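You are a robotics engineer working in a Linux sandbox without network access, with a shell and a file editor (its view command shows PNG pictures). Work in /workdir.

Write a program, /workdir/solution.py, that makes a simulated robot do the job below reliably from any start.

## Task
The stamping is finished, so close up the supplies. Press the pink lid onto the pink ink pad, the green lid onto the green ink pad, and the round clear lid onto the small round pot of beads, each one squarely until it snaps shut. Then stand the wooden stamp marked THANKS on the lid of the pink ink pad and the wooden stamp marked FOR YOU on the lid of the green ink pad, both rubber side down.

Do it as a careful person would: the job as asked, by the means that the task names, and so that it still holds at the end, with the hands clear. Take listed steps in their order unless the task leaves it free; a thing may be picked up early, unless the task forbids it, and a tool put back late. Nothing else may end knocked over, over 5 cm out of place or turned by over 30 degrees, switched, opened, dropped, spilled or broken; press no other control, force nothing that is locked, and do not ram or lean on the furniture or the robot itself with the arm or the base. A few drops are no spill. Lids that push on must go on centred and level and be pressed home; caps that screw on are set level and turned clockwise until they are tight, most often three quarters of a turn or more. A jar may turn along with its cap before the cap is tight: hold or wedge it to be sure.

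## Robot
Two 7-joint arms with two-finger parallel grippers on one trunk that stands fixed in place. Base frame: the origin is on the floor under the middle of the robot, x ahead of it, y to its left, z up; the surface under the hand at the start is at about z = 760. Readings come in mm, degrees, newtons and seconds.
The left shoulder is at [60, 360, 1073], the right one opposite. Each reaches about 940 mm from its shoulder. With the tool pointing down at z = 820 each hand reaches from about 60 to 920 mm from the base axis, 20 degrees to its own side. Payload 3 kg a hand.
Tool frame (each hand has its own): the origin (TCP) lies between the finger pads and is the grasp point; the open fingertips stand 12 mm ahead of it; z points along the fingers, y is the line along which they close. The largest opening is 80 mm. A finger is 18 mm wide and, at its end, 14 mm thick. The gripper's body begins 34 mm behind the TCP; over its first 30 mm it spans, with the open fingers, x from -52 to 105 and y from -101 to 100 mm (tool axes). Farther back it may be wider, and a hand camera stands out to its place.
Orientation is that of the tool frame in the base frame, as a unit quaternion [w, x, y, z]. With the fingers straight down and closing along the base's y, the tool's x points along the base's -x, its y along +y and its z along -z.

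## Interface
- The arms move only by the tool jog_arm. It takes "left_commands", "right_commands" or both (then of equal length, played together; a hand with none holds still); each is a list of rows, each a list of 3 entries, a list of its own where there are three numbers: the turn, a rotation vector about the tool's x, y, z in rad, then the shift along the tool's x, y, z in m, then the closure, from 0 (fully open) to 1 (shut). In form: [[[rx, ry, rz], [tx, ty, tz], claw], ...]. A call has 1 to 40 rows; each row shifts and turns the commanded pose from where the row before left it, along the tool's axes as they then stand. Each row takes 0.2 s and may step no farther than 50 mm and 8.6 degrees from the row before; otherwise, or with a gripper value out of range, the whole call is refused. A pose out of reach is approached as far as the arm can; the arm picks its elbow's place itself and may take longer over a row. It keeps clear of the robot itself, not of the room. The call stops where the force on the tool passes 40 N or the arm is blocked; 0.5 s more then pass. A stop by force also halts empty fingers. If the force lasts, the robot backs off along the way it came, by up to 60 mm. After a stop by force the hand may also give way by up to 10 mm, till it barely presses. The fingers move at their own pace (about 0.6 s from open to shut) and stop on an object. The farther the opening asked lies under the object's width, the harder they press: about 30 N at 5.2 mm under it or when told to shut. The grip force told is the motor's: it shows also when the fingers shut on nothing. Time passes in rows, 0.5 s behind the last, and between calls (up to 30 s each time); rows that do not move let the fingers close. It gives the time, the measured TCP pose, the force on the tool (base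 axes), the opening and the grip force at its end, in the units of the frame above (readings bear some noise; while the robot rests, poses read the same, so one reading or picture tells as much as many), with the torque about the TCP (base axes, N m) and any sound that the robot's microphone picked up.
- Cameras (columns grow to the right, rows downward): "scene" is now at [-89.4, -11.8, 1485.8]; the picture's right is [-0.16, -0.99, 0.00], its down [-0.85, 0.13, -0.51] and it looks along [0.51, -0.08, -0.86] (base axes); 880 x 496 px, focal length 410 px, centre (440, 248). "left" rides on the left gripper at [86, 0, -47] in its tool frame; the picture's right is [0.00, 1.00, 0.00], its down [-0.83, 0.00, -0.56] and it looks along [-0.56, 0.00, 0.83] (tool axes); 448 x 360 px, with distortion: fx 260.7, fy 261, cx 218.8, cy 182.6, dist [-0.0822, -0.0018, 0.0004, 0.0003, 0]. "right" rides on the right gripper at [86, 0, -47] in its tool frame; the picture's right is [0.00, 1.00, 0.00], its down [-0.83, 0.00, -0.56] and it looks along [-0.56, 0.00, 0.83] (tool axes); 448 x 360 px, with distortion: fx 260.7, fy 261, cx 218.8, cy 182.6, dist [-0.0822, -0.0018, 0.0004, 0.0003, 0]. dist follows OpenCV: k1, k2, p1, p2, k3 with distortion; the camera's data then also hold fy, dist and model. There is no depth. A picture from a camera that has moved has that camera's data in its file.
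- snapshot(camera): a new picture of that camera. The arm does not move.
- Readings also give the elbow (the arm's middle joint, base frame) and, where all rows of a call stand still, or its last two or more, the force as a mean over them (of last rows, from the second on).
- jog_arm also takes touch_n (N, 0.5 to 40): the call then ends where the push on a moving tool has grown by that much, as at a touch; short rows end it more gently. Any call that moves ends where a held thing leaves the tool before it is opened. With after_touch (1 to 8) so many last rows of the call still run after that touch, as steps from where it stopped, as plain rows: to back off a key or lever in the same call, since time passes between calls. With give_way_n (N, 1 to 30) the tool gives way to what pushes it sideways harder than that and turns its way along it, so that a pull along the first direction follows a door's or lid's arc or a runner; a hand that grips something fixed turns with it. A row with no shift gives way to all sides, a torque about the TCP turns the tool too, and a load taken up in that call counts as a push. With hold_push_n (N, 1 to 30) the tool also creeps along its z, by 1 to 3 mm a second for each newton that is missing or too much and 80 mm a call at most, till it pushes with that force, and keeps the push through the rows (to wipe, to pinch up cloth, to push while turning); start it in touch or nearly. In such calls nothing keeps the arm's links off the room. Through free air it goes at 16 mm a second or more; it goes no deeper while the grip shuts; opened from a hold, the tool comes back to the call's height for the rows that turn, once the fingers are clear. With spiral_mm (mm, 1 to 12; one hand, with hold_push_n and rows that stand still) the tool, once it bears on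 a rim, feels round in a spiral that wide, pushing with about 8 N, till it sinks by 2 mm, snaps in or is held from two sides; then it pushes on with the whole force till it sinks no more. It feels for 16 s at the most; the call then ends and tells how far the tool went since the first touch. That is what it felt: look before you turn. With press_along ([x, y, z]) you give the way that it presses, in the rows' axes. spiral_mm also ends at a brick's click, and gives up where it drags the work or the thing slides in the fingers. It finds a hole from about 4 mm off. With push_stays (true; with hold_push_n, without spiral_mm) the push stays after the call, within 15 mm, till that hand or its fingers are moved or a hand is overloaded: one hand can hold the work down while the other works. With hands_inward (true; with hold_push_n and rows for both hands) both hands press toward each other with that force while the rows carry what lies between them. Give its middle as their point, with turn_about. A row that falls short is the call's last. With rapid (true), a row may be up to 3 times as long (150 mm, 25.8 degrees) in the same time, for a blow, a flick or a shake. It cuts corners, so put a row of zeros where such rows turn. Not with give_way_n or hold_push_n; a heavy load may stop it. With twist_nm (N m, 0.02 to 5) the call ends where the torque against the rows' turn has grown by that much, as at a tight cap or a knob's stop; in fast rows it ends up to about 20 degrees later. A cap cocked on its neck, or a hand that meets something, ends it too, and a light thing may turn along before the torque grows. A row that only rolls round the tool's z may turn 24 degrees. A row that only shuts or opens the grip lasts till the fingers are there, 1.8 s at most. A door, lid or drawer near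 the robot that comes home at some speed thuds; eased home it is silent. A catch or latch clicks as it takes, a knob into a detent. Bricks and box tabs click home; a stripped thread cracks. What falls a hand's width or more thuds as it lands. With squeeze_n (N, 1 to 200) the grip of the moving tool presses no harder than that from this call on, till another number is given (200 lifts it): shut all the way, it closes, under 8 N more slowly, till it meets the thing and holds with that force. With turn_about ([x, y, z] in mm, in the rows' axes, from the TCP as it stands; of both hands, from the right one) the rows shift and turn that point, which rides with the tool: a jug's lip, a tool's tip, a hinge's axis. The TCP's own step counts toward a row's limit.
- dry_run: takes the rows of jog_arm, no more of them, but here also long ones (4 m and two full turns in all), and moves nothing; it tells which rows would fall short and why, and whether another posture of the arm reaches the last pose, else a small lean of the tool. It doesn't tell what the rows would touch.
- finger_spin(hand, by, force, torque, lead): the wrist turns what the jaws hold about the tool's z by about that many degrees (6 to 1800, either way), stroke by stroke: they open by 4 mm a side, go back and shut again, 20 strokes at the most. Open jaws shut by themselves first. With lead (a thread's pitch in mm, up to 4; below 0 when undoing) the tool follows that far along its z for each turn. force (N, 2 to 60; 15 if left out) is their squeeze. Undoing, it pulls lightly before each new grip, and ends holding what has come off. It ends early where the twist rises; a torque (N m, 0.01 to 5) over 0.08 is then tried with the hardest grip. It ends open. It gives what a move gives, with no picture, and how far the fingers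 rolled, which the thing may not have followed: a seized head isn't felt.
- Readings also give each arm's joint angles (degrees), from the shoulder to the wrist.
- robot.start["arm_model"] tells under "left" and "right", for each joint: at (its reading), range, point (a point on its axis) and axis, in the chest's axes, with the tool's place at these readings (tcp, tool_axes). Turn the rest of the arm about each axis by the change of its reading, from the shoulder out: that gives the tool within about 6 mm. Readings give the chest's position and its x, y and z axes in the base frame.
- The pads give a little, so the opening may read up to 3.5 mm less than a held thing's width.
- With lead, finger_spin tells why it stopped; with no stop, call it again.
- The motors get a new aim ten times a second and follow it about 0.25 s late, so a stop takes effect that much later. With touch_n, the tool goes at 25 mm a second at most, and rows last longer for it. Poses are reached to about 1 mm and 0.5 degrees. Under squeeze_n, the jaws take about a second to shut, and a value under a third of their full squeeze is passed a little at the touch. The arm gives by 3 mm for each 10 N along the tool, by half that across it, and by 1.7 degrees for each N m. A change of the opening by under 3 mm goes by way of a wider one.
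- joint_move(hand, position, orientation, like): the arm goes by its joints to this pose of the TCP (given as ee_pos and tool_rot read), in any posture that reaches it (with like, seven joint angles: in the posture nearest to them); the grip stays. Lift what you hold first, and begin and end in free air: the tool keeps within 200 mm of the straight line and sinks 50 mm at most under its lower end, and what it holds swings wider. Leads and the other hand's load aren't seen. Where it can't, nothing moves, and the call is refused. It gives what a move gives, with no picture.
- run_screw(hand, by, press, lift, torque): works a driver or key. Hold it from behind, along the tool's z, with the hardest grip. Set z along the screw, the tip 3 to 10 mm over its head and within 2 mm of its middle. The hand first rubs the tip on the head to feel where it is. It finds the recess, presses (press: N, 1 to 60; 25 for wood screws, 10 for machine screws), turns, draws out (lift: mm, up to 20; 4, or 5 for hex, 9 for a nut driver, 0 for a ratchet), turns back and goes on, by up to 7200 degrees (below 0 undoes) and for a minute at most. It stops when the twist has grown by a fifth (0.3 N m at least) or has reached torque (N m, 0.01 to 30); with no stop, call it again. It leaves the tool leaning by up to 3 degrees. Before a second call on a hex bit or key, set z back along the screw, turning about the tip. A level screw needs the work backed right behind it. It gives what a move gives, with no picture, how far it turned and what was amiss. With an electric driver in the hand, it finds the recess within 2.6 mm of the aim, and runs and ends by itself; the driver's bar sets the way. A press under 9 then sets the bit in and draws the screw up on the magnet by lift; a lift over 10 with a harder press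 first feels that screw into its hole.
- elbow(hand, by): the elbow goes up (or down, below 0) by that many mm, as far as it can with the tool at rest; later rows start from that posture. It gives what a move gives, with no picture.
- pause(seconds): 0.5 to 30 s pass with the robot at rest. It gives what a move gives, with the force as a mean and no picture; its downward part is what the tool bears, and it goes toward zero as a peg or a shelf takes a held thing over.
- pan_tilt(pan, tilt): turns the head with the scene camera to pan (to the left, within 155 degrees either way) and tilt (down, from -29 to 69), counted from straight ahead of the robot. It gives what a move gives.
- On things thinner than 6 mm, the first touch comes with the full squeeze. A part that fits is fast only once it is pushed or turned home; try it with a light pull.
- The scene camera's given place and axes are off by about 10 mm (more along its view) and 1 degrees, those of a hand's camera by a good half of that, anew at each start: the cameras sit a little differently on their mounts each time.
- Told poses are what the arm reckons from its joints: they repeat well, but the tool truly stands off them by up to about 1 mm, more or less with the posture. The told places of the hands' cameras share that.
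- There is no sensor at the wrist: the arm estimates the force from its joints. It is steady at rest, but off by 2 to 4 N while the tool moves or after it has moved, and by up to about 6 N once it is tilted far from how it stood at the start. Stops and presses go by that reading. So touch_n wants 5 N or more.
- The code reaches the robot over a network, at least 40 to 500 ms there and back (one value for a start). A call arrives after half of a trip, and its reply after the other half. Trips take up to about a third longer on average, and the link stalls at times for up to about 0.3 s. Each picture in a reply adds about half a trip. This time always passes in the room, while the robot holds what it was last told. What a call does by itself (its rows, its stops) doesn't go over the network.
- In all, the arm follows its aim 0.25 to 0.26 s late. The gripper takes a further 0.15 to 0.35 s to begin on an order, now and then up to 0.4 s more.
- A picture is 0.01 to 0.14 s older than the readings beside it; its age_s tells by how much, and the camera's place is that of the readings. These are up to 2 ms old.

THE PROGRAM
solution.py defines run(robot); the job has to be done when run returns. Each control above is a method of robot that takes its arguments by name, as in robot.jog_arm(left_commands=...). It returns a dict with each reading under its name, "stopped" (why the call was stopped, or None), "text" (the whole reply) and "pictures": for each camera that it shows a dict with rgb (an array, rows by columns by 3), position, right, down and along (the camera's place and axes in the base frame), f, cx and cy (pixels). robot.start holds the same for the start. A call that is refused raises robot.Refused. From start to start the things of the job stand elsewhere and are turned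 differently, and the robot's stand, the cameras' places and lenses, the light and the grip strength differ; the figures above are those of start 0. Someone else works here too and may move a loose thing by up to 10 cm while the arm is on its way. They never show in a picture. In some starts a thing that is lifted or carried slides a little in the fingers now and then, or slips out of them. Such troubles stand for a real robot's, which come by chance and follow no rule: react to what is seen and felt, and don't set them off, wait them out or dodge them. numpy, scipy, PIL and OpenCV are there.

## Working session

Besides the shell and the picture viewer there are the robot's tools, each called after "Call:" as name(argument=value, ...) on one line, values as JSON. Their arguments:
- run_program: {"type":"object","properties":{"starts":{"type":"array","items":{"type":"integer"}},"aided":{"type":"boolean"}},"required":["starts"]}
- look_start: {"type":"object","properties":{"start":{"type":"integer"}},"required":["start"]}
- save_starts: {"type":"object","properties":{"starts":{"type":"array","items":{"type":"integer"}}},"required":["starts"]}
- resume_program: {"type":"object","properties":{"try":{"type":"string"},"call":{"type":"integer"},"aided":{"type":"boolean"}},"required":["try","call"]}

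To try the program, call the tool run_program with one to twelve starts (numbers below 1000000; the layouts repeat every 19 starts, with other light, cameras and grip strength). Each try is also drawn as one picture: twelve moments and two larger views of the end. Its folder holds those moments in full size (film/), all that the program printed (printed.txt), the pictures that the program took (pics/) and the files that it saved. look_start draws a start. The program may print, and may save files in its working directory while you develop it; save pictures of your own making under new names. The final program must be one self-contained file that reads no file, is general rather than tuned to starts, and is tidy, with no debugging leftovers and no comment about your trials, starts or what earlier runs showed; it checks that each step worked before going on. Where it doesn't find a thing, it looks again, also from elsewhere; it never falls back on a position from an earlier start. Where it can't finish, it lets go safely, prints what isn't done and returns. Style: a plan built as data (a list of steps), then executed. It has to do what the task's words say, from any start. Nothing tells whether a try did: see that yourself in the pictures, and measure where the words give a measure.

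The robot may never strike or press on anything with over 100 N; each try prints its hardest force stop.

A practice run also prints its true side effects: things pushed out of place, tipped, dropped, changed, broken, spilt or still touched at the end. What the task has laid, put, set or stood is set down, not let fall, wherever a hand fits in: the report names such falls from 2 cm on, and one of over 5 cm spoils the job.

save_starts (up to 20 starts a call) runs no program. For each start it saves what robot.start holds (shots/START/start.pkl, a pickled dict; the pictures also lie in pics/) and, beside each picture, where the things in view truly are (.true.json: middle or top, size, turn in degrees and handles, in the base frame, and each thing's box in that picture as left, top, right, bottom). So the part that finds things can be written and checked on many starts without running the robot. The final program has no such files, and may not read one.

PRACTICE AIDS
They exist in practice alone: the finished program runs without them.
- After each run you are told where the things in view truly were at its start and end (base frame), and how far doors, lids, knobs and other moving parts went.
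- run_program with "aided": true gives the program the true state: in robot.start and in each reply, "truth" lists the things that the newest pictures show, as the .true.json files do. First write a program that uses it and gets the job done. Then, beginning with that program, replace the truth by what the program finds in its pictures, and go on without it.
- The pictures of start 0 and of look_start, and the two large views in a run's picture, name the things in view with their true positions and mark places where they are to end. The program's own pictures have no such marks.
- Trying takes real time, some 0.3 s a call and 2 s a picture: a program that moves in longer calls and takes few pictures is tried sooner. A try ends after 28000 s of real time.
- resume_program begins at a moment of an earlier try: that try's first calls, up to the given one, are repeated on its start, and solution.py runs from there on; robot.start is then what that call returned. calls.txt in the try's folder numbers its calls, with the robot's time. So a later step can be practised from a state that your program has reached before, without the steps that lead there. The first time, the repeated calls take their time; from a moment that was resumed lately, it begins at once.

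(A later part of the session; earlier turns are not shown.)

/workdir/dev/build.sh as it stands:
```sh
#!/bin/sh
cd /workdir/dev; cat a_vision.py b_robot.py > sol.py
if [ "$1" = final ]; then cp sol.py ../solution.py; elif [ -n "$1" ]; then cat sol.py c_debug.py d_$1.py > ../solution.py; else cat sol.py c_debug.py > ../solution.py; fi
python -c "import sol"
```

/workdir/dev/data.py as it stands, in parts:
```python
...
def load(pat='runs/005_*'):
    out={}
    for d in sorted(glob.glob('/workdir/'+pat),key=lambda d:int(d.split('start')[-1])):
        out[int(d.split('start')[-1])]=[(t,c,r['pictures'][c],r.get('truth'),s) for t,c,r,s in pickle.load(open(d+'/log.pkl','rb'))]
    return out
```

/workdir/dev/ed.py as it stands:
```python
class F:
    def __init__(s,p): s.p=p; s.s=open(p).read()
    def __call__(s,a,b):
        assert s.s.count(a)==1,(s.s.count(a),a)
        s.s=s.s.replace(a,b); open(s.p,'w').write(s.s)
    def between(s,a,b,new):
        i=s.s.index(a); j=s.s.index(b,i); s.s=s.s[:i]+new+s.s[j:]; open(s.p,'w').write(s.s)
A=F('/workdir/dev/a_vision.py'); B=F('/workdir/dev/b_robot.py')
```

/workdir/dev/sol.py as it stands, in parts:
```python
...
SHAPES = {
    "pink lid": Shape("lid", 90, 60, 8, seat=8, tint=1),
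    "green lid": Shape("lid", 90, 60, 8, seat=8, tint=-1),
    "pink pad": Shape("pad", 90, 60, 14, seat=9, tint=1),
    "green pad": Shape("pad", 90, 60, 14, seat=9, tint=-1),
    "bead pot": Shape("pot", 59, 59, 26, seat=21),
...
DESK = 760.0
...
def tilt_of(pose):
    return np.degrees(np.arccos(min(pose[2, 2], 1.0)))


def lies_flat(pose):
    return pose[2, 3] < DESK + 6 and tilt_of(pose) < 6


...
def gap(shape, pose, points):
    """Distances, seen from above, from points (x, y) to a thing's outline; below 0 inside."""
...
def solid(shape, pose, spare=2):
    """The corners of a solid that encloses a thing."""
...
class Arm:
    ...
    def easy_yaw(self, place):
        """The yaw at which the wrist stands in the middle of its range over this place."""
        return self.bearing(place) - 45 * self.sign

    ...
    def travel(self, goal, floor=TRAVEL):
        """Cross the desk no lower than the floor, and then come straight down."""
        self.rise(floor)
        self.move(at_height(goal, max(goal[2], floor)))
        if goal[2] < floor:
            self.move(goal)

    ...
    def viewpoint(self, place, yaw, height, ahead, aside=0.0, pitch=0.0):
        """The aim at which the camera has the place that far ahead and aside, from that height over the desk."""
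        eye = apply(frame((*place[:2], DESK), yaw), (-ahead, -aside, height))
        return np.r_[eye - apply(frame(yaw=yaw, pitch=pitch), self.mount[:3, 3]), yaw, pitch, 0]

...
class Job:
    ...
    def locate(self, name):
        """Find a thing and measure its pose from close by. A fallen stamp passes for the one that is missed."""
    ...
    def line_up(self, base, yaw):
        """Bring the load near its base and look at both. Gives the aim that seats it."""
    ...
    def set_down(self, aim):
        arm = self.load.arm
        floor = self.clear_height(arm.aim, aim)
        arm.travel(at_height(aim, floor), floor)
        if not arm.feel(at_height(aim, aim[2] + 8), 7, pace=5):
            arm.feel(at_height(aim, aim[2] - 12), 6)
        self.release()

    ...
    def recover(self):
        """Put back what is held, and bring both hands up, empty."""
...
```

```bash
cd /workdir/runs; for s in 2 5; do sed -n '/TIP/,$p' 012_start$s/log.txt | cut -c1-170; done
```

```text
 TIP THANKS stamp
 v24 spots True 24
ROUTE THANKS stamp {'righting': True} (('right', 0, -3, 1), 50, 7.0, -0.2) [ 569.  -467.9  784.   -60.    50.     0. ] t=174
   home [ 680.  -382.3  813.5   79.1  -10.     0. ] err [-0.5 -0.2  0.3  0.1  0.1  0. ] j [-10.  34.   6. 112.  11.  34. -93.]
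   #71 r [680.4, -378.1, 792.1] F [-0.8, -1.6, -0.5] w 64.1 8  
   #72 r [680.3, -377.5, 784.7] F [-1.6, 2.2, 0.6] w 64.1 7  
 picked [ 680.3 -377.5  784.8   79.2   -9.9    0.1] 49.3 held [ -0.9   0.  -25. ]
   #76 r [568.7, -468.5, 794.4] F [-1.1, 0.3, 2.1] w 49.3 7  
   #77 r [569.4, -468.4, 786.2] F [-1.9, 0.7, 3.3] w 49.3 6 touch 
 v26 #81 H154 on ide 0.80 572 -474 0.0 t0
 v27 #83 H155 on ide 0.82 571 -473 0.0 t0
 v31 spots True 15
ROUTE THANKS stamp {'righting': True} (('right', 0, -3, 1), 50, 7.0, -0.5) [ 690.5 -173.5  786.    90.    50.     0. ] t=248
 v32 confirm THANKS stamp [ 571.9 -473.3  760. ] y120.1 t0.0 TRUE [572.0, -473.0, 774.0] 30.0 t90
   home [ 576.1 -480.4  815.5  120.1  -10.    -0. ] err [-0.4  0.7 -0.2  0.2  0.  -0.1] j [ -16.   25.    2.  126.   11.   37. -144.]
   #102 r [574.3, -476.6, 793.7] F [-0.6, 1.7, -0.8] w 64.4 8  
   #103 r [574.0, -475.9, 785.8] F [-1.5, 1.1, -0.3] w 64.4 7  
 picked [ 574.  -475.9  785.8  120.3  -10.    -0.1] 49.3 held [ -1.3   0.  -26. ]
   #107 r [690.3, -174.3, 795.6] F [1.0, -1.3, -0.6] w 49.3 7  
   #108 r [690.7, -174.4, 786.4] F [-0.7, -1.3, 0.5] w 49.3 6 touch 
 v33 #112 H155 THAamp 0.87 691 -175 0.8 t0
Upright THANKS stamp
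 v34 #114 H154 THAamp 0.90 691 -176 1.4 t2; FORamp 0.81 664 -252 0.2 t0
 TIP FOR YOU stamp
 v38 spots True 24
ROUTE FOR YOU stamp {'righting': True} (('right', 0, -3, 1), 50, 7.0, -0.2) [ 643.1 -462.   784.   150.    50.     0. ] t=318
   home [ 664.3 -260.3  813.5   94.6  -10.     0. ] err [ 0.  -0.2 -0.  -0.1 -0.2 -0.4] j [  2.  33.   6. 114.  12.  33. -98.]
   #133 r [664.4, -256.0, 791.3] F [-0.8, 1.0, -0.3] w 64.4 8  
   #134 r [664.3, -254.5, 783.8] F [-1.0, -1.7, 0.0] w 64.4 7  
 picked [ 664.3 -254.4  783.8   94.5  -10.2   -0.4] 49.3 held [ -1.9   0.  -23.8]
   #138 r [643.2, -462.9, 794.1] F [0.1, -1.2, 0.0] w 49.3 7  
   #139 r [643.1, -462.5, 784.5] F [0.1, -0.6, 0.9] w 49.3 6 touch 
 v40 #143 H154 on ide 0.78 640 -459 0.0 t0
 v41 #145 H155 on ide 0.83 639 -460 0.0 t0
 v45 spots True 18
ROUTE FOR YOU stamp {'righting': True} (('right', 0, -3, 1), 50, 7.0, -0.5) [ 497.5 -460.5  786.    -0.    50.     0. ] t=391
 v46 confirm FOR YOU stamp [ 638.8 -460.   760. ] y-30.2 t0.0 TRUE [639.0, -460.0, 774.0] -120.0 t90
   home [ 631.7 -455.9  815.5  -30.2  -10.     0. ] err [-0.5 -0.1  0.2  0.2 -0.2  0.2] j [ -1.  28.  -8. 127.   0.  16.  22.]
   #165 r [635.3, -457.5, 793.7] F [0.1, -0.5, 1.7] w 64.4 8  
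   #166 r [636.2, -457.7, 785.8] F [-0.2, 0.6, 1.4] w 64.4 7  
 picked [ 636.2 -457.7  785.9  -29.9  -10.2    0.2] 49.3 held [ -1.2   0.  -26.1]
   #170 r [497.6, -461.9, 794.6] F [-3.3, 0.9, 2.8] w 49.3 7  
   #171 r [497.9, -461.9, 786.8] F [-0.3, -0.4, 1.5] w 49.3 6 touch 
 v47 #175 H155 FORamp 0.84 498 -462 0.1 t0
Upright FOR YOU stamp
 real time 325 cpu 54
 TIP THANKS stamp
 v21 spots True 24
ROUTE THANKS stamp {'righting': True} (('right', 0, -3, 1), 50, 7.0, 0.3) [ 549.  -183.1  784.    60.    50.     0. ] t=133
   home [ 511.7 -390.8  813.5   72.1  -10.    -0. ] err [-0.   0.2  0.3 -0.1  0.1 -0.2] j [  -6.   15.    3.  146.   29.   18. -102.]
   #63 r [513.1, -387.2, 791.7] F [-0.5, -0.7, 1.3] w 63.9 8  
   #64 r [513.5, -385.6, 784.3] F [0.4, -0.3, 1.4] w 63.9 7  
 picked [ 513.5 -385.7  784.3   72.1   -9.9   -0.2] 49.1 held [ -1.4   0.  -24.4]
   #68 r [548.5, -182.6, 794.6] F [-4.2, -2.9, -3.1] w 49.1 7  
   #69 r [548.8, -182.6, 786.9] F [-3.8, -2.5, -1.2] w 49.1 6 touch 
 v23 #73 H155 on ide 0.72 550 -177 0.0 t0
 v24 #75 H154 FORamp 0.89 576 -285 -0.4 t0; on ide 0.33 552 -178 0.0 t0
 v28 spots True 24
ROUTE THANKS stamp {'righting': True} (('left', 0, -3, 1), 50, 7.0, -0.5) [ 483.5 -230.5  786.  -180.    50.     0. ] t=200
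 v29 confirm THANKS stamp [ 551.3 -178.2  760. ] y-119.5 t0.0 TRUE [552.0, -177.0, 774.0] -30.0 t90
   home [ 555.4 -171.   815.5 -119.5  -10.     0. ] err [ 0.1 -0.1  0.3 -0.1 -0.1 -0.3] j [ 18.  56.  36.  83. -26.  48. -62.]
   #95 l [553.5, -174.8, 794.0] F [1.2, 1.0, -0.3] w 63.9 8  
   #96 l [553.1, -175.8, 786.4] F [0.3, 0.7, -0.7] w 63.9 7  
 picked [ 553.2 -175.7  786.3 -119.6  -10.1   -0.3] 49.1 held [ -1.6   0.  -26.4]
   #100 l [482.3, -230.8, 792.3] F [1.1, 2.2, -0.1] w 49.1 7  
   #101 l [482.2, -231.5, 786.2] F [0.8, 2.2, 0.2] w 49.1 6 touch 
 v30 #106 H154 THAamp 0.91 483 -229 -0.1 t3
Upright THANKS stamp
 v31 #108 H154 THAamp 0.93 482 -231 0.1 t0; FORamp 0.86 576 -285 0.2 t0
 TIP FOR YOU stamp
 v35 spots True 24
ROUTE FOR YOU stamp {'righting': True} (('right', 0, -3, 1), 50, 7.0, -0.7) [ 467.9 -422.   784.    30.    50.     0. ] t=276
   home [ 582.9 -288.8  813.5  152.8  -10.     0. ] err [ 0.4 -0.2 -0.1 -0.1  0.   0.3] j [   4.   25.    2.  125.    7.   38. -152.]
   #127 r [580.2, -287.2, 791.4] F [0.6, -0.8, 0.0] w 64.3 8  
   #128 r [578.8, -287.2, 783.9] F [-0.1, -1.2, -0.2] w 64.3 7  
 picked [ 578.8 -287.2  783.8  152.7  -10.     0.3] 49.1 held [ -0.4   0.  -24.1]
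   #132 r [466.7, -421.2, 794.7] F [-1.6, -3.5, -3.3] w 49.1 7  
   #133 r [467.4, -420.9, 786.1] F [-1.2, -2.0, -2.3] w 49.1 6 touch 
   JOINT_MOVE #137 right [23.6, 8.7, -57.8, 123.6, 9.1, 51.9, -39.5] -> [-28.9, 5.0, -4.2, 123.4, 0.3, 51.8, -33.3] None
 v37 #139 H156 on ide 0.43 471 -419 0.0 t0
 v38 #141 H155 on ide 0.76 472 -420 0.0 t0
 v42 spots False 24
ROUTE FOR YOU stamp {'righting': False} (('right', 270, 0, 1), 26, 7.0, 4.0) [ 410.5 -270.5  780.    90.     0.     0. ] t=350
 v43 confirm FOR YOU stamp [ 472.  -419.4  760. ] y-149.8 t0.0 TRUE [471.0, -419.0, 774.0] -60.0 t90
   home [ 472.  -419.4  810.   120.2    0.     0. ] err [-0.  -0.2  0.3  0.2 -0.1 -0.5] j [ -16.   12.    7.  153.   -4.   15. -126.]
   #160 r [472.0, -419.6, 787.9] F [-0.2, -0.3, 0.4] w 40.1 8  
   #161 r [472.2, -419.7, 780.5] F [0.5, -0.4, -0.3] w 40.1 7  
 picked [ 472.2 -419.7  780.5  120.4   -0.1   -0.5] 25.3 held [  0.3   0.  -20.5]
   #165 r [410.7, -269.2, 789.4] F [-0.7, 0.4, -0.6] w 25.3 7  
   #166 r [411.1, -269.3, 780.2] F [-0.8, -1.0, 0.2] w 25.3 6 touch 
 v44 #170 H155 THAamp 0.93 483 -229 -1.1 t1; on ide 0.81 411 -267 0.0 t0
 v45 #172 H155 THAamp 0.90 482 -231 0.8 t0; on ide 0.71 411 -268 0.0 t0
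 v49 spots True 24
ROUTE FOR YOU stamp {'righting': True} (('right', 0, -3, 1), 50, 7.0, -0.4) [ 557.5 -170.5  786.     0.    50.     0. ] t=416
 v50 confirm FOR YOU stamp [ 411.1 -268.3  760. ] y179.5 t0.0 TRUE [411.0, -269.0, 774.0] -90.0 t90
   home [ 419.3 -268.3  815.5  179.5  -10.     0. ] err [-0.5  0.2 -0.   0.3  0.4 -0.2] j [  30.    8.  -14.  155.   10.   27. -174.]
   #192 r [415.8, -268.2, 794.1] F [0.1, -0.5, 0.2] w 64.4 8  
   #193 r [413.6, -267.8, 785.8] F [-0.6, -0.7, 0.2] w 64.4 7  
 picked [ 413.7 -267.8  785.9  179.8   -9.6   -0.2] 49.1 held [ -1.8   0.  -26. ]
   #197 r [557.8, -168.3, 795.3] F [0.8, -3.5, -1.7] w 49.1 7  
   #198 r [557.9, -167.6, 785.4] F [0.1, -3.2, -0.7] w 49.1 6 touch 
 v51 #202 H155 FORamp 0.84 558 -167 0.3 t0
Upright FOR YOU stamp
 real time 349 cpu 52
```

```bash
cd /workdir/dev; python - <<'E'
from ed import *
A("from itertools import cycle, islice, product","from itertools import product")
A("from collections import Counter","from collections import Counter, deque")
B('''        turns = cycle((30, -70, 110, -20, 70, -120))
''','')
B('''            for turn in islice(turns, 2):
                arm.travel(arm.viewpoint(place, arm.easy_yaw(place) - turn * arm.sign, 155, 60))
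''','''            for _ in range(2):
                arm.travel(arm.viewpoint(place, arm.easy_yaw(place) - self.sides[0] * arm.sign, 155, 60))
''')
B('''                        fallen.append((other, merit, pose))
''','''                        fallen.append((other, merit, pose))
                self.sides.rotate(-1)
''')
B('''        self.snapped = set()
''','''        self.placed = set()              # lids that snapped on, and stamps that were stood on them
        self.sides = deque((30, -70, 100, -20, 70, -110))       # the wrist's turns for close looks
''')
B('''                self.snapped.add(name)
''','''                self.placed.add(name)
''')
B('''        self.set_down(self.line_up(base, yaw))
''','''        name = self.load.name
        self.set_down(self.line_up(base, yaw))
        self.placed.add(name)
''')
B.between("    def is_done(","    def route_to_base",'''    def sits_on(self, name, base):
        pose = self.locate(name)
        if SHAPES[name].kind != "stamp":
            return abs(pose[2, 3] - DESK - SHAPES[base].seat) < 5 and tilt_of(pose) < 4
        upright = self.shapes[name].kind == "stamp"
        under = self.locate(base)
        return (upright and abs(pose[2, 3] - under[2, 3] - SHAPES[base].seat) < 7
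                and gap(SHAPES[base], under, solid(SHAPES[name], pose, 0)[:, :2]).max() < 0)

    def is_done(self, name, base):
        """Whether a thing was put in its place and is seen there, at a second look if not at the first."""
        if name in self.placed and not self.sits_on(name, base):
            self.sides.rotate(-1)
            if not self.sits_on(name, base):
                self.placed.remove(name)
        return name in self.placed

''')
B('''        if self.fumbles[name] >= 2 or''','''        pose = self.locate(name)
        if self.fumbles[name] >= 2 or''')
B("ready = lies_flat(self.poses[name]) and","ready = lies_flat(pose) and")
B("base not in self.snapped","base not in self.placed")
B("if self.is_done(action, name, base):","if self.is_done(name, base):")
B('''                self.recover()
                if isinstance''','''                self.recover()
                self.sides.rotate(-1)
                if isinstance''')
E
./build.sh; grep -n snapped sol.py; awk 'length>120' sol.py
```

```text
796:        self.placed = set()              # lids that snapped on, and stamps that were stood on them
    return apply(hand, [(x, side * (opening / 2 + out), z) for x in (-9, 0, 9) for side in (-1, 1) for out, z in profile])
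```

Call:
run_program(starts=[3,6,7,8,13,14,15,16,17,18], aided=true)

```text
start 3: the program ran to its end; ended at 436 s after 210 calls; force stops 0; side effects: none; picture: runs/013_start3/film.png
truly, at the start (base frame, mm): ink pad middle [599.0, 228.0, 767.0], turned 145.0 degrees; ink pad middle [448.0, -191.0, 767.0], turned -73.0 degrees; bead pot middle [557.0, 416.0, 773.0], turned -35.0 degrees; rubber stamp middle [579.0, -158.0, 773.0], turned 110.0 degrees; ink pad lid middle [480.0, 100.0, 764.0], turned -90.0 degrees; rubber stamp middle [567.0, -293.0, 773.0], turned -167.0 degrees; ink pad lid middle [480.0, -60.0, 764.0], turned -90.0 degrees; bead pot lid middle [477.0, 250.0, 763.0], turned -90.0 degrees; peach paper sheet middle [745.0, -100.0, 760.0], its own corners [[667.0, 2.0, 761.0], [675.0, -208.0, 760.0], [823.0, -202.0, 760.0], [815.0, 8.0, 760.0]], 100% lying open; flowered gift box lid middle [739.0, 388.0, 784.0], turned to -0.0 degrees (shut 0.0, open 135.0); powdered tag middle [705.0, -325.0, 761.0], turned -85.0 degrees; glue stick middle [890.0, -230.0, 808.0], turned -90.0 degrees; flowered gift box middle [741.0, 388.0, 774.0], turned -79.0 degrees; bone folder middle [779.0, 194.0, 768.0], turned -148.0 degrees; ribbon middle [800.0, 437.0, 771.0], its own corners [[770.0, 452.0, 776.0], [770.0, 452.0, 767.0], [781.0, 407.0, 767.0], [780.0, 407.0, 776.0]], 13% lying open; peach ribbon spool middle [802.0, 437.0, 771.0], turned -90.0 degrees
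truly, at the end (base frame, mm): ink pad middle [600.0, 228.0, 767.0], turned 145.0 degrees; ink pad middle [448.0, -191.0, 767.0], turned -73.0 degrees; bead pot middle [557.0, 416.0, 773.0], turned -35.0 degrees; rubber stamp middle [597.0, 230.0, 790.0], turned 145.0 degrees; ink pad lid middle [600.0, 228.0, 773.0], turned -35.0 degrees; rubber stamp middle [450.0, -192.0, 790.0], turned -72.0 degrees; ink pad lid middle [448.0, -191.0, 773.0], turned -73.0 degrees; chipboard tag middle [715.0, 700.0, 761.0], turned -82.0 degrees; bead pot lid middle [554.0, 416.0, 784.0], turned -90.0 degrees; chipboard tag middle [790.0, 710.0, 761.0], turned -96.0 degrees; heat tile middle [750.0, -460.0, 763.0], turned -90.0 degrees; score board middle [750.0, 904.0, 767.0], turned -90.0 degrees; flowered gift box lid middle [739.0, 388.0, 784.0], turned to -0.0 degrees (shut 0.0, open 135.0); flowered gift box middle [741.0, 388.0, 774.0], turned -79.0 degrees; chipboard tag middle [865.0, 690.0, 761.0], turned -78.0 degrees; peach ribbon spool middle [802.0, 437.0, 771.0], turned -90.0 degrees
truly, parts that move: flowered gift box lid turns from 0 (shut) to 135 (open) degrees: -0 at the start, -0 to -0 on the way, -0 at the end; top small drawer cabinet drawer slides from 0 (shut) to 315 (open) mm: 0 at the start, 0 to 0 on the way, 0 at the end; second small drawer cabinet drawer slides from 0 (shut) to 315 (open) mm: 0 at the start, 0 to 0 on the way, 0 at the end
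All three lids are shut and both stamps stand on their pads.

start 6: the program ran to its end; ended at 889 s after 403 calls; force stops 0; side effects: none; picture: runs/013_start6/film.png
truly, at the start (base frame, mm): ink pad middle [480.0, 281.0, 767.0], turned -4.0 degrees; ink pad middle [533.0, -80.0, 767.0], turned -177.0 degrees; bead pot middle [527.0, 419.0, 773.0], turned -139.0 degrees; rubber stamp middle [511.0, -445.0, 773.0], turned -85.0 degrees; ink pad lid middle [430.0, 50.0, 764.0], turned -90.0 degrees; rubber stamp middle [480.0, -224.0, 773.0], turned 135.0 degrees; ink pad lid middle [430.0, -110.0, 764.0], turned -90.0 degrees; peach paper sheet middle [695.0, -150.0, 760.0], its own corners [[617.0, -48.0, 761.0], [625.0, -258.0, 760.0], [773.0, -252.0, 760.0], [765.0, -42.0, 760.0]], 100% lying open; flowered gift box lid middle [689.0, 338.0, 784.0], turned to -0.0 degrees (shut 0.0, open 135.0); bone folder middle [729.0, 144.0, 768.0], turned -148.0 degrees; flowered gift box middle [691.0, 338.0, 774.0], turned -79.0 degrees; powdered tag middle [655.0, -375.0, 761.0], turned -85.0 degrees; glue stick middle [840.0, -280.0, 808.0], turned -90.0 degrees; grid pad middle [770.0, 252.0, 762.0], turned -90.0 degrees; ball stylus middle [759.0, 118.0, 770.0], turned -164.0 degrees; paper piercer middle [782.0, 284.0, 770.0], turned -64.0 degrees
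truly, at the end (base frame, mm): ink pad middle [479.0, 281.0, 767.0], turned -4.0 degrees; ink pad middle [533.0, -80.0, 767.0], turned -177.0 degrees; bead pot middle [527.0, 419.0, 773.0], turned -140.0 degrees; rubber stamp middle [480.0, 283.0, 790.0], turned 176.0 degrees; ink pad lid middle [479.0, 281.0, 773.0], turned -4.0 degrees; rubber stamp middle [533.0, -81.0, 790.0], turned -178.0 degrees; ink pad lid middle [533.0, -80.0, 773.0], turned -177.0 degrees; chipboard tag middle [665.0, 650.0, 761.0], turned -82.0 degrees; bead pot lid middle [524.0, 417.0, 784.0], turned -60.0 degrees; chipboard tag middle [740.0, 660.0, 761.0], turned -96.0 degrees; heat tile middle [700.0, -510.0, 763.0], turned -90.0 degrees; score board middle [700.0, 854.0, 767.0], turned -90.0 degrees; chipboard tag middle [815.0, 640.0, 761.0], turned -78.0 degrees; powdered tag middle [655.0, -375.0, 761.0], turned -85.0 degrees; chipboard tag middle [840.0, 780.0, 761.0], turned -94.0 degrees; flowered gift box lid middle [689.0, 338.0, 784.0], turned to -0.0 degrees (shut 0.0, open 135.0)
truly, parts that move: flowered gift box lid turns from 0 (shut) to 135 (open) degrees: -0 at the start, -0 to -0 on the way, -0 at the end; top small drawer cabinet drawer slides from 0 (shut) to 315 (open) mm: 0 at the start, 0 to 0 on the way, 0 at the end; second small drawer cabinet drawer slides from 0 (shut) to 315 (open) mm: 0 at the start, 0 to 0 on the way, 0 at the end
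THANKS stamp: it slipped out of the fingers
THANKS stamp: it slipped out of the fingers
FOR YOU stamp: it slipped out of the fingers
All three lids are shut and both stamps stand on their pads.

start 7: the program ran to its end; ended at 467 s after 211 calls; force stops 0; side effects: none; picture: runs/013_start7/film.png
truly, at the start (base frame, mm): ink pad middle [622.0, 79.0, 767.0], turned -54.0 degrees; ink pad middle [583.0, -80.0, 767.0], turned 62.0 degrees; bead pot middle [551.0, 355.0, 773.0], turned -66.0 degrees; rubber stamp middle [549.0, -278.0, 773.0], turned 99.0 degrees; ink pad lid middle [480.0, 50.0, 764.0], turned -90.0 degrees; rubber stamp middle [491.0, -449.0, 773.0], turned 169.0 degrees; ink pad lid middle [480.0, -110.0, 764.0], turned -90.0 degrees; bone folder middle [779.0, 143.0, 768.0], turned -148.0 degrees; flowered gift box lid middle [739.0, 338.0, 784.0], turned to -0.0 degrees (shut 0.0, open 135.0); flowered gift box middle [741.0, 338.0, 774.0], turned -79.0 degrees; ball stylus middle [809.0, 118.0, 770.0], turned -164.0 degrees; grid pad middle [820.0, 252.0, 762.0], turned -90.0 degrees; bead pot lid middle [477.0, 200.0, 763.0], turned -90.0 degrees; paper piercer middle [832.0, 284.0, 770.0], turned -64.0 degrees; finished gift middle [896.0, 208.0, 782.0], turned -132.0 degrees; ribbon middle [800.0, 387.0, 771.0], its own corners [[770.0, 402.0, 776.0], [770.0, 402.0, 767.0], [781.0, 357.0, 767.0], [780.0, 357.0, 776.0]], 13% lying open
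truly, at the end (base frame, mm): ink pad middle [623.0, 80.0, 767.0], turned -54.0 degrees; ink pad middle [584.0, -80.0, 767.0], turned 62.0 degrees; bead pot middle [551.0, 355.0, 773.0], turned -66.0 degrees; rubber stamp middle [623.0, 80.0, 790.0], turned 126.0 degrees; ink pad lid middle [623.0, 80.0, 773.0], turned -54.0 degrees; rubber stamp middle [585.0, -79.0, 790.0], turned -118.0 degrees; ink pad lid middle [584.0, -80.0, 773.0], turned -118.0 degrees; chipboard tag middle [715.0, 650.0, 761.0], turned -82.0 degrees; heat tile middle [750.0, -510.0, 763.0], turned -90.0 degrees; chipboard tag middle [790.0, 660.0, 761.0], turned -96.0 degrees; bead pot lid middle [549.0, 353.0, 784.0], turned -61.0 degrees; score board middle [750.0, 854.0, 767.0], turned -90.0 degrees; powdered tag middle [705.0, -375.0, 761.0], turned -85.0 degrees; chipboard tag middle [865.0, 640.0, 761.0], turned -78.0 degrees; flowered gift box lid middle [739.0, 338.0, 784.0], turned to -0.0 degrees (shut 0.0, open 135.0)
truly, parts that move: flowered gift box lid turns from 0 (shut) to 135 (open) degrees: -0 at the start, -0 to -0 on the way, -0 at the end; top small drawer cabinet drawer slides from 0 (shut) to 315 (open) mm: 0 at the start, 0 to 0 on the way, 0 at the end; second small drawer cabinet drawer slides from 0 (shut) to 315 (open) mm: 0 at the start, 0 to 0 on the way, 0 at the end
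All three lids are shut and both stamps stand on their pads.

start 8: the program ran to its end; ended at 638 s after 304 calls; force stops 0; side effects: none; picture: runs/013_start8/film.png
truly, at the start (base frame, mm): ink pad middle [520.0, 37.0, 767.0], turned 62.0 degrees; ink pad middle [431.0, -272.0, 767.0], turned -77.0 degrees; bead pot middle [560.0, 455.0, 773.0], turned -36.0 degrees; rubber stamp middle [536.0, -305.0, 773.0], turned -101.0 degrees; ink pad lid middle [430.0, 100.0, 764.0], turned -90.0 degrees; rubber stamp middle [540.0, -159.0, 773.0], turned -164.0 degrees; ink pad lid middle [430.0, -60.0, 764.0], turned -90.0 degrees; bone folder middle [729.0, 193.0, 768.0], turned -148.0 degrees; flowered gift box lid middle [689.0, 388.0, 784.0], turned to -0.0 degrees (shut 0.0, open 135.0); ball stylus middle [759.0, 168.0, 770.0], turned -164.0 degrees; flowered gift box middle [691.0, 388.0, 774.0], turned -79.0 degrees; grid pad middle [770.0, 302.0, 762.0], turned -90.0 degrees; bead pot lid middle [427.0, 250.0, 763.0], turned -90.0 degrees; paper piercer middle [782.0, 334.0, 770.0], turned -64.0 degrees; powdered tag middle [655.0, -325.0, 761.0], turned -85.0 degrees; finished gift middle [846.0, 258.0, 782.0], turned -132.0 degrees
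truly, at the end (base frame, mm): ink pad middle [520.0, 38.0, 767.0], turned 62.0 degrees; ink pad middle [432.0, -273.0, 767.0], turned -77.0 degrees; bead pot middle [561.0, 454.0, 773.0], turned -36.0 degrees; rubber stamp middle [522.0, 38.0, 790.0], turned -119.0 degrees; ink pad lid middle [520.0, 38.0, 773.0], turned -118.0 degrees; rubber stamp middle [432.0, -272.0, 790.0], turned -77.0 degrees; ink pad lid middle [432.0, -273.0, 773.0], turned -77.0 degrees; chipboard tag middle [665.0, 700.0, 761.0], turned -82.0 degrees; bead pot lid middle [558.0, 454.0, 784.0], turned -90.0 degrees; chipboard tag middle [740.0, 710.0, 761.0], turned -96.0 degrees; heat tile middle [700.0, -460.0, 763.0], turned -90.0 degrees; chipboard tag middle [815.0, 690.0, 761.0], turned -78.0 degrees; score board middle [700.0, 904.0, 767.0], turned -90.0 degrees; flowered gift box lid middle [689.0, 388.0, 784.0], turned to -0.0 degrees (shut 0.0, open 135.0); peach ribbon spool middle [752.0, 437.0, 771.0], turned -90.0 degrees; flowered gift box middle [691.0, 388.0, 774.0], turned -79.0 degrees
truly, parts that move: flowered gift box lid turns from 0 (shut) to 135 (open) degrees: -0 at the start, -0 to -0 on the way, -0 at the end; top small drawer cabinet drawer slides from 0 (shut) to 315 (open) mm: 0 at the start, 0 to 0 on the way, 0 at the end; second small drawer cabinet drawer slides from 0 (shut) to 315 (open) mm: 0 at the start, 0 to 0 on the way, 0 at the end
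pink lid: it slipped out of the fingers
pink lid: it slipped out of the fingers
THANKS stamp: the THANKS stamp is no longer where it was
All three lids are shut and both stamps stand on their pads.

start 13: the program ran to its end; ended at 511 s after 241 calls; force stops 0; side effects: none; picture: runs/013_start13/film.png
truly, at the start (base frame, mm): ink pad middle [664.0, 289.0, 767.0], turned 79.0 degrees; ink pad middle [608.0, -322.0, 767.0], turned 158.0 degrees; bead pot middle [514.0, 403.0, 773.0], turned -84.0 degrees; rubber stamp middle [664.0, -168.0, 773.0], turned -6.0 degrees; ink pad lid middle [530.0, 50.0, 764.0], turned -90.0 degrees; rubber stamp middle [681.0, -226.0, 773.0], turned -118.0 degrees; ink pad lid middle [530.0, -110.0, 764.0], turned -90.0 degrees; bead pot lid middle [527.0, 200.0, 763.0], turned -90.0 degrees; peach paper sheet middle [795.0, -150.0, 760.0], its own corners [[717.0, -48.0, 761.0], [725.0, -258.0, 760.0], [873.0, -253.0, 760.0], [865.0, -43.0, 760.0]], 100% lying open; powdered tag middle [755.0, -375.0, 761.0], turned -85.0 degrees; flowered gift box lid middle [789.0, 337.0, 784.0], turned to -0.0 degrees (shut 0.0, open 135.0); flowered gift box middle [791.0, 338.0, 774.0], turned -79.0 degrees; glue stick middle [940.0, -280.0, 808.0], turned -90.0 degrees; bone folder middle [829.0, 143.0, 768.0], turned -148.0 degrees; grid pad middle [870.0, 252.0, 762.0], turned -90.0 degrees; ribbon middle [850.0, 387.0, 771.0], its own corners [[820.0, 402.0, 776.0], [820.0, 402.0, 767.0], [831.0, 357.0, 767.0], [830.0, 357.0, 776.0]], 13% lying open
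truly, at the end (base frame, mm): ink pad middle [665.0, 288.0, 767.0], turned 79.0 degrees; ink pad middle [609.0, -322.0, 767.0], turned 158.0 degrees; bead pot middle [514.0, 403.0, 773.0], turned -84.0 degrees; rubber stamp middle [664.0, 289.0, 790.0], turned 79.0 degrees; ink pad lid middle [665.0, 288.0, 773.0], turned -101.0 degrees; rubber stamp middle [608.0, -322.0, 790.0], turned 158.0 degrees; ink pad lid middle [609.0, -322.0, 773.0], turned -21.0 degrees; bead pot lid middle [511.0, 403.0, 784.0], turned -90.0 degrees; chipboard tag middle [765.0, 650.0, 761.0], turned -82.0 degrees; heat tile middle [800.0, -510.0, 763.0], turned -90.0 degrees; chipboard tag middle [840.0, 660.0, 761.0], turned -96.0 degrees; score board middle [800.0, 854.0, 767.0], turned -90.0 degrees; powdered tag middle [755.0, -375.0, 761.0], turned -85.0 degrees
truly, parts that move: flowered gift box lid turns from 0 (shut) to 135 (open) degrees: -0 at the start, -0 to -0 on the way, -0 at the end; top small drawer cabinet drawer slides from 0 (shut) to 315 (open) mm: 0 at the start, 0 to 0 on the way, 0 at the end; second small drawer cabinet drawer slides from 0 (shut) to 315 (open) mm: 0 at the start, 0 to 0 on the way, 0 at the end
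All three lids are shut and both stamps stand on their pads.

start 14: the program ran to its end; ended at 456 s after 217 calls; force stops 0; side effects: none; picture: runs/013_start14/film.png
truly, at the start (base frame, mm): ink pad middle [603.0, 57.0, 767.0], turned 35.0 degrees; ink pad middle [600.0, -200.0, 767.0], turned 104.0 degrees; bead pot middle [550.0, 433.0, 773.0], turned 36.0 degrees; rubber stamp middle [628.0, -349.0, 773.0], turned 1.0 degrees; ink pad lid middle [480.0, 100.0, 764.0], turned -90.0 degrees; rubber stamp middle [505.0, -372.0, 773.0], turned 3.0 degrees; ink pad lid middle [480.0, -60.0, 764.0], turned -90.0 degrees; bead pot lid middle [477.0, 250.0, 763.0], turned -90.0 degrees; powdered tag middle [705.0, -325.0, 761.0], turned -85.0 degrees; flowered gift box lid middle [739.0, 388.0, 784.0], turned to -0.0 degrees (shut 0.0, open 135.0); peach paper sheet middle [745.0, -100.0, 760.0], its own corners [[667.0, 2.0, 761.0], [675.0, -208.0, 760.0], [823.0, -203.0, 760.0], [815.0, 7.0, 760.0]], 100% lying open; bone folder middle [779.0, 193.0, 768.0], turned -148.0 degrees; flowered gift box middle [741.0, 388.0, 774.0], turned -79.0 degrees; heat tile middle [750.0, -460.0, 763.0], turned -90.0 degrees; ball stylus middle [809.0, 168.0, 770.0], turned -164.0 degrees; grid pad middle [820.0, 302.0, 762.0], turned -90.0 degrees
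truly, at the end (base frame, mm): ink pad middle [602.0, 57.0, 767.0], turned 35.0 degrees; ink pad middle [601.0, -200.0, 767.0], turned 104.0 degrees; bead pot middle [550.0, 432.0, 773.0], turned 35.0 degrees; rubber stamp middle [602.0, 57.0, 790.0], turned 36.0 degrees; ink pad lid middle [602.0, 57.0, 773.0], turned -145.0 degrees; rubber stamp middle [601.0, -200.0, 790.0], turned 104.0 degrees; ink pad lid middle [601.0, -200.0, 773.0], turned -76.0 degrees; chipboard tag middle [715.0, 700.0, 761.0], turned -82.0 degrees; bead pot lid middle [548.0, 431.0, 784.0], turned -60.0 degrees; chipboard tag middle [790.0, 710.0, 761.0], turned -96.0 degrees; heat tile middle [750.0, -460.0, 763.0], turned -90.0 degrees; score board middle [750.0, 904.0, 767.0], turned -90.0 degrees; flowered gift box lid middle [739.0, 388.0, 784.0], turned to -0.0 degrees (shut 0.0, open 135.0); flowered gift box middle [741.0, 388.0, 774.0], turned -79.0 degrees; chipboard tag middle [865.0, 690.0, 761.0], turned -78.0 degrees; peach ribbon spool middle [802.0, 437.0, 771.0], turned -90.0 degrees
truly, parts that move: flowered gift box lid turns from 0 (shut) to 135 (open) degrees: -0 at the start, -0 to -0 on the way, -0 at the end; top small drawer cabinet drawer slides from 0 (shut) to 315 (open) mm: 0 at the start, 0 to 0 on the way, 0 at the end; second small drawer cabinet drawer slides from 0 (shut) to 315 (open) mm: 0 at the start, 0 to 0 on the way, 0 at the end
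All three lids are shut and both stamps stand on their pads.

start 15: the program ran to its end; ended at 391 s after 206 calls; force stops 0; side effects: none; picture: runs/013_start15/film.png
truly, at the start (base frame, mm): ink pad middle [574.0, -29.0, 767.0], turned -6.0 degrees; ink pad middle [456.0, -180.0, 767.0], turned 22.0 degrees; bead pot middle [575.0, 489.0, 773.0], turned 96.0 degrees; rubber stamp middle [547.0, -347.0, 773.0], turned -108.0 degrees; ink pad lid middle [480.0, 100.0, 764.0], turned -90.0 degrees; rubber stamp middle [630.0, -271.0, 773.0], turned -52.0 degrees; ink pad lid middle [480.0, -60.0, 764.0], turned -90.0 degrees; bead pot lid middle [477.0, 250.0, 763.0], turned -90.0 degrees; flowered gift box lid middle [739.0, 388.0, 784.0], turned to -0.0 degrees (shut 0.0, open 135.0); flowered gift box middle [741.0, 388.0, 774.0], turned -79.0 degrees; bone folder middle [779.0, 193.0, 768.0], turned -148.0 degrees; powdered tag middle [705.0, -325.0, 761.0], turned -85.0 degrees; grid pad middle [820.0, 302.0, 762.0], turned -90.0 degrees; ball stylus middle [809.0, 168.0, 770.0], turned -164.0 degrees; paper piercer middle [832.0, 334.0, 770.0], turned -64.0 degrees; ribbon middle [800.0, 437.0, 771.0], its own corners [[770.0, 452.0, 776.0], [770.0, 452.0, 767.0], [781.0, 407.0, 767.0], [780.0, 407.0, 776.0]], 13% lying open
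truly, at the end (base frame, mm): ink pad middle [574.0, -29.0, 767.0], turned -6.0 degrees; ink pad middle [456.0, -179.0, 767.0], turned 22.0 degrees; bead pot middle [576.0, 488.0, 773.0], turned 95.0 degrees; rubber stamp middle [573.0, -31.0, 790.0], turned 174.0 degrees; ink pad lid middle [574.0, -29.0, 773.0], turned -6.0 degrees; rubber stamp middle [456.0, -181.0, 790.0], turned -158.0 degrees; ink pad lid middle [456.0, -179.0, 773.0], turned -158.0 degrees; bead pot lid middle [573.0, 488.0, 784.0], turned -90.0 degrees; chipboard tag middle [715.0, 700.0, 761.0], turned -82.0 degrees; chipboard tag middle [790.0, 710.0, 761.0], turned -96.0 degrees; heat tile middle [750.0, -460.0, 763.0], turned -90.0 degrees; score board middle [750.0, 904.0, 767.0], turned -90.0 degrees; flowered gift box lid middle [739.0, 388.0, 784.0], turned to -0.0 degrees (shut 0.0, open 135.0); flowered gift box middle [741.0, 388.0, 774.0], turned -79.0 degrees; chipboard tag middle [865.0, 690.0, 761.0], turned -78.0 degrees; ribbon middle [800.0, 437.0, 771.0], its own corners [[770.0, 452.0, 776.0], [770.0, 452.0, 767.0], [781.0, 407.0, 767.0], [780.0, 407.0, 776.0]], 13% lying open
truly, parts that move: flowered gift box lid turns from 0 (shut) to 135 (open) degrees: -0 at the start, -0 to -0 on the way, -0 at the end; top small drawer cabinet drawer slides from 0 (shut) to 315 (open) mm: 0 at the start, 0 to 0 on the way, 0 at the end; second small drawer cabinet drawer slides from 0 (shut) to 315 (open) mm: 0 at the start, 0 to 0 on the way, 0 at the end
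All three lids are shut and both stamps stand on their pads.

start 16: the program ran to its end; ended at 651 s after 312 calls; force stops 0; side effects: none; picture: runs/013_start16/film.png
truly, at the start (base frame, mm): ink pad middle [582.0, 42.0, 767.0], turned 13.0 degrees; ink pad middle [591.0, -368.0, 767.0], turned -6.0 degrees; bead pot middle [485.0, 329.0, 773.0], turned -160.0 degrees; rubber stamp middle [582.0, -504.0, 773.0], turned 53.0 degrees; ink pad lid middle [480.0, 0.0, 764.0], turned -90.0 degrees; rubber stamp middle [438.0, -428.0, 773.0], turned -162.0 degrees; ink pad lid middle [480.0, -160.0, 764.0], turned -90.0 degrees; bead pot lid middle [477.0, 150.0, 763.0], turned -90.0 degrees; bone folder middle [779.0, 93.0, 768.0], turned -148.0 degrees; powdered tag middle [705.0, -425.0, 761.0], turned -85.0 degrees; ball stylus middle [809.0, 68.0, 770.0], turned -164.0 degrees; peach paper sheet middle [745.0, -200.0, 760.0], its own corners [[667.0, -98.0, 761.0], [675.0, -308.0, 760.0], [823.0, -303.0, 760.0], [815.0, -93.0, 760.0]], 100% lying open; flowered gift box lid middle [739.0, 288.0, 784.0], turned to -0.0 degrees (shut 0.0, open 135.0); flowered gift box middle [741.0, 288.0, 774.0], turned -79.0 degrees; grid pad middle [820.0, 202.0, 762.0], turned -90.0 degrees
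truly, at the end (base frame, mm): ink pad middle [582.0, 42.0, 767.0], turned 13.0 degrees; ink pad middle [592.0, -367.0, 767.0], turned -6.0 degrees; bead pot middle [485.0, 329.0, 773.0], turned -160.0 degrees; rubber stamp middle [583.0, 42.0, 790.0], turned 13.0 degrees; ink pad lid middle [582.0, 42.0, 773.0], turned -167.0 degrees; rubber stamp middle [593.0, -367.0, 790.0], turned 173.0 degrees; ink pad lid middle [592.0, -367.0, 773.0], turned 173.0 degrees; chipboard tag middle [715.0, 600.0, 761.0], turned -82.0 degrees; heat tile middle [750.0, -560.0, 763.0], turned -90.0 degrees; score board middle [750.0, 804.0, 767.0], turned -90.0 degrees; chipboard tag middle [790.0, 610.0, 761.0], turned -96.0 degrees; powdered tag middle [705.0, -425.0, 761.0], turned -85.0 degrees; bead pot lid middle [482.0, 327.0, 784.0], turned -60.0 degrees; chipboard tag middle [865.0, 590.0, 761.0], turned -78.0 degrees; chipboard tag middle [890.0, 730.0, 761.0], turned -94.0 degrees
truly, parts that move: flowered gift box lid turns from 0 (shut) to 135 (open) degrees: -0 at the start, -0 to -0 on the way, -0 at the end; top small drawer cabinet drawer slides from 0 (shut) to 315 (open) mm: 0 at the start, 0 to 0 on the way, 0 at the end; second small drawer cabinet drawer slides from 0 (shut) to 315 (open) mm: 0 at the start, 0 to 0 on the way, 0 at the end
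THANKS stamp: it slipped out of the fingers
All three lids are shut and both stamps stand on their pads.

start 17: the program ran to its end; ended at 521 s after 214 calls; force stops 0; side effects: none; picture: runs/013_start17/film.png
truly, at the start (base frame, mm): ink pad middle [541.0, 70.0, 767.0], turned 19.0 degrees; ink pad middle [553.0, -72.0, 767.0], turned -23.0 degrees; bead pot middle [463.0, 341.0, 773.0], turned 35.0 degrees; rubber stamp middle [428.0, -313.0, 773.0], turned -96.0 degrees; ink pad lid middle [430.0, 100.0, 764.0], turned -90.0 degrees; rubber stamp middle [433.0, -146.0, 773.0], turned -149.0 degrees; ink pad lid middle [430.0, -60.0, 764.0], turned -90.0 degrees; powdered tag middle [655.0, -325.0, 761.0], turned -85.0 degrees; peach paper sheet middle [695.0, -100.0, 760.0], its own corners [[617.0, 2.0, 761.0], [625.0, -208.0, 760.0], [773.0, -202.0, 760.0], [765.0, 7.0, 760.0]], 100% lying open; glue stick middle [840.0, -230.0, 808.0], turned -90.0 degrees; bead pot lid middle [427.0, 250.0, 763.0], turned -90.0 degrees; bone folder middle [729.0, 193.0, 768.0], turned -148.0 degrees; flowered gift box lid middle [689.0, 388.0, 784.0], turned to -0.0 degrees (shut 0.0, open 135.0); ball stylus middle [759.0, 168.0, 770.0], turned -164.0 degrees; flowered gift box middle [691.0, 388.0, 774.0], turned -79.0 degrees; heat tile middle [700.0, -460.0, 763.0], turned -90.0 degrees
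truly, at the end (base frame, mm): ink pad middle [542.0, 70.0, 767.0], turned 19.0 degrees; ink pad middle [554.0, -72.0, 767.0], turned -23.0 degrees; bead pot middle [463.0, 341.0, 773.0], turned 35.0 degrees; rubber stamp middle [542.0, 70.0, 790.0], turned -160.0 degrees; ink pad lid middle [542.0, 70.0, 773.0], turned -161.0 degrees; rubber stamp middle [553.0, -73.0, 790.0], turned 157.0 degrees; ink pad lid middle [554.0, -72.0, 773.0], turned -23.0 degrees; chipboard tag middle [665.0, 700.0, 761.0], turned -82.0 degrees; chipboard tag middle [740.0, 710.0, 761.0], turned -96.0 degrees; heat tile middle [700.0, -460.0, 763.0], turned -90.0 degrees; chipboard tag middle [815.0, 690.0, 761.0], turned -78.0 degrees; score board middle [700.0, 904.0, 767.0], turned -90.0 degrees; flowered gift box lid middle [689.0, 388.0, 784.0], turned to -0.0 degrees (shut 0.0, open 135.0); bead pot lid middle [460.0, 341.0, 784.0], turned -90.0 degrees; peach ribbon spool middle [752.0, 437.0, 771.0], turned -90.0 degrees; flowered gift box middle [691.0, 388.0, 774.0], turned -79.0 degrees
truly, parts that move: flowered gift box lid turns from 0 (shut) to 135 (open) degrees: -0 at the start, -0 to -0 on the way, -0 at the end; top small drawer cabinet drawer slides from 0 (shut) to 315 (open) mm: 0 at the start, 0 to 0 on the way, 0 at the end; second small drawer cabinet drawer slides from 0 (shut) to 315 (open) mm: 0 at the start, 0 to 0 on the way, 0 at the end
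All three lids are shut and both stamps stand on their pads.

start 18: the program ran to its end; ended at 424 s after 209 calls; force stops 0; side effects: none; picture: runs/013_start18/film.png
truly, at the start (base frame, mm): ink pad middle [531.0, 124.0, 767.0], turned -33.0 degrees; ink pad middle [532.0, -95.0, 767.0], turned -174.0 degrees; bead pot middle [490.0, 347.0, 773.0], turned -54.0 degrees; rubber stamp middle [442.0, -342.0, 773.0], turned -149.0 degrees; ink pad lid middle [430.0, 100.0, 764.0], turned -90.0 degrees; rubber stamp middle [498.0, -192.0, 773.0], turned 13.0 degrees; ink pad lid middle [430.0, -60.0, 764.0], turned -90.0 degrees; bead pot lid middle [427.0, 250.0, 763.0], turned -90.0 degrees; powdered tag middle [655.0, -325.0, 761.0], turned -85.0 degrees; flowered gift box lid middle [689.0, 388.0, 784.0], turned to -0.0 degrees (shut 0.0, open 135.0); glue stick middle [840.0, -230.0, 808.0], turned -90.0 degrees; peach paper sheet middle [695.0, -100.0, 760.0], its own corners [[617.0, 2.0, 761.0], [625.0, -208.0, 760.0], [773.0, -202.0, 760.0], [765.0, 7.0, 760.0]], 100% lying open; flowered gift box middle [691.0, 388.0, 774.0], turned -79.0 degrees; bone folder middle [729.0, 193.0, 768.0], turned -148.0 degrees; heat tile middle [700.0, -460.0, 763.0], turned -90.0 degrees; ball stylus middle [759.0, 168.0, 770.0], turned -164.0 degrees
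truly, at the end (base frame, mm): ink pad middle [530.0, 125.0, 767.0], turned -33.0 degrees; ink pad middle [531.0, -95.0, 767.0], turned -174.0 degrees; bead pot middle [489.0, 346.0, 773.0], turned -54.0 degrees; rubber stamp middle [530.0, 124.0, 790.0], turned -33.0 degrees; ink pad lid middle [530.0, 125.0, 773.0], turned -33.0 degrees; rubber stamp middle [531.0, -96.0, 790.0], turned 6.0 degrees; ink pad lid middle [531.0, -95.0, 773.0], turned -174.0 degrees; chipboard tag middle [665.0, 700.0, 761.0], turned -82.0 degrees; chipboard tag middle [740.0, 710.0, 761.0], turned -96.0 degrees; heat tile middle [700.0, -460.0, 763.0], turned -90.0 degrees; bead pot lid middle [487.0, 345.0, 784.0], turned -60.0 degrees; chipboard tag middle [815.0, 690.0, 761.0], turned -78.0 degrees; score board middle [700.0, 904.0, 767.0], turned -90.0 degrees; flowered gift box lid middle [689.0, 388.0, 784.0], turned to -0.0 degrees (shut 0.0, open 135.0); peach ribbon spool middle [752.0, 437.0, 771.0], turned -90.0 degrees; flowered gift box middle [691.0, 388.0, 774.0], turned -79.0 degrees
truly, parts that move: flowered gift box lid turns from 0 (shut) to 135 (open) degrees: -0 at the start, -0 to -0 on the way, -0 at the end; top small drawer cabinet drawer slides from 0 (shut) to 315 (open) mm: 0 at the start, 0 to 0 on the way, 0 at the end; second small drawer cabinet drawer slides from 0 (shut) to 315 (open) mm: 0 at the start, 0 to 0 on the way, 0 at the end
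All three lids are shut and both stamps stand on their pads.
```

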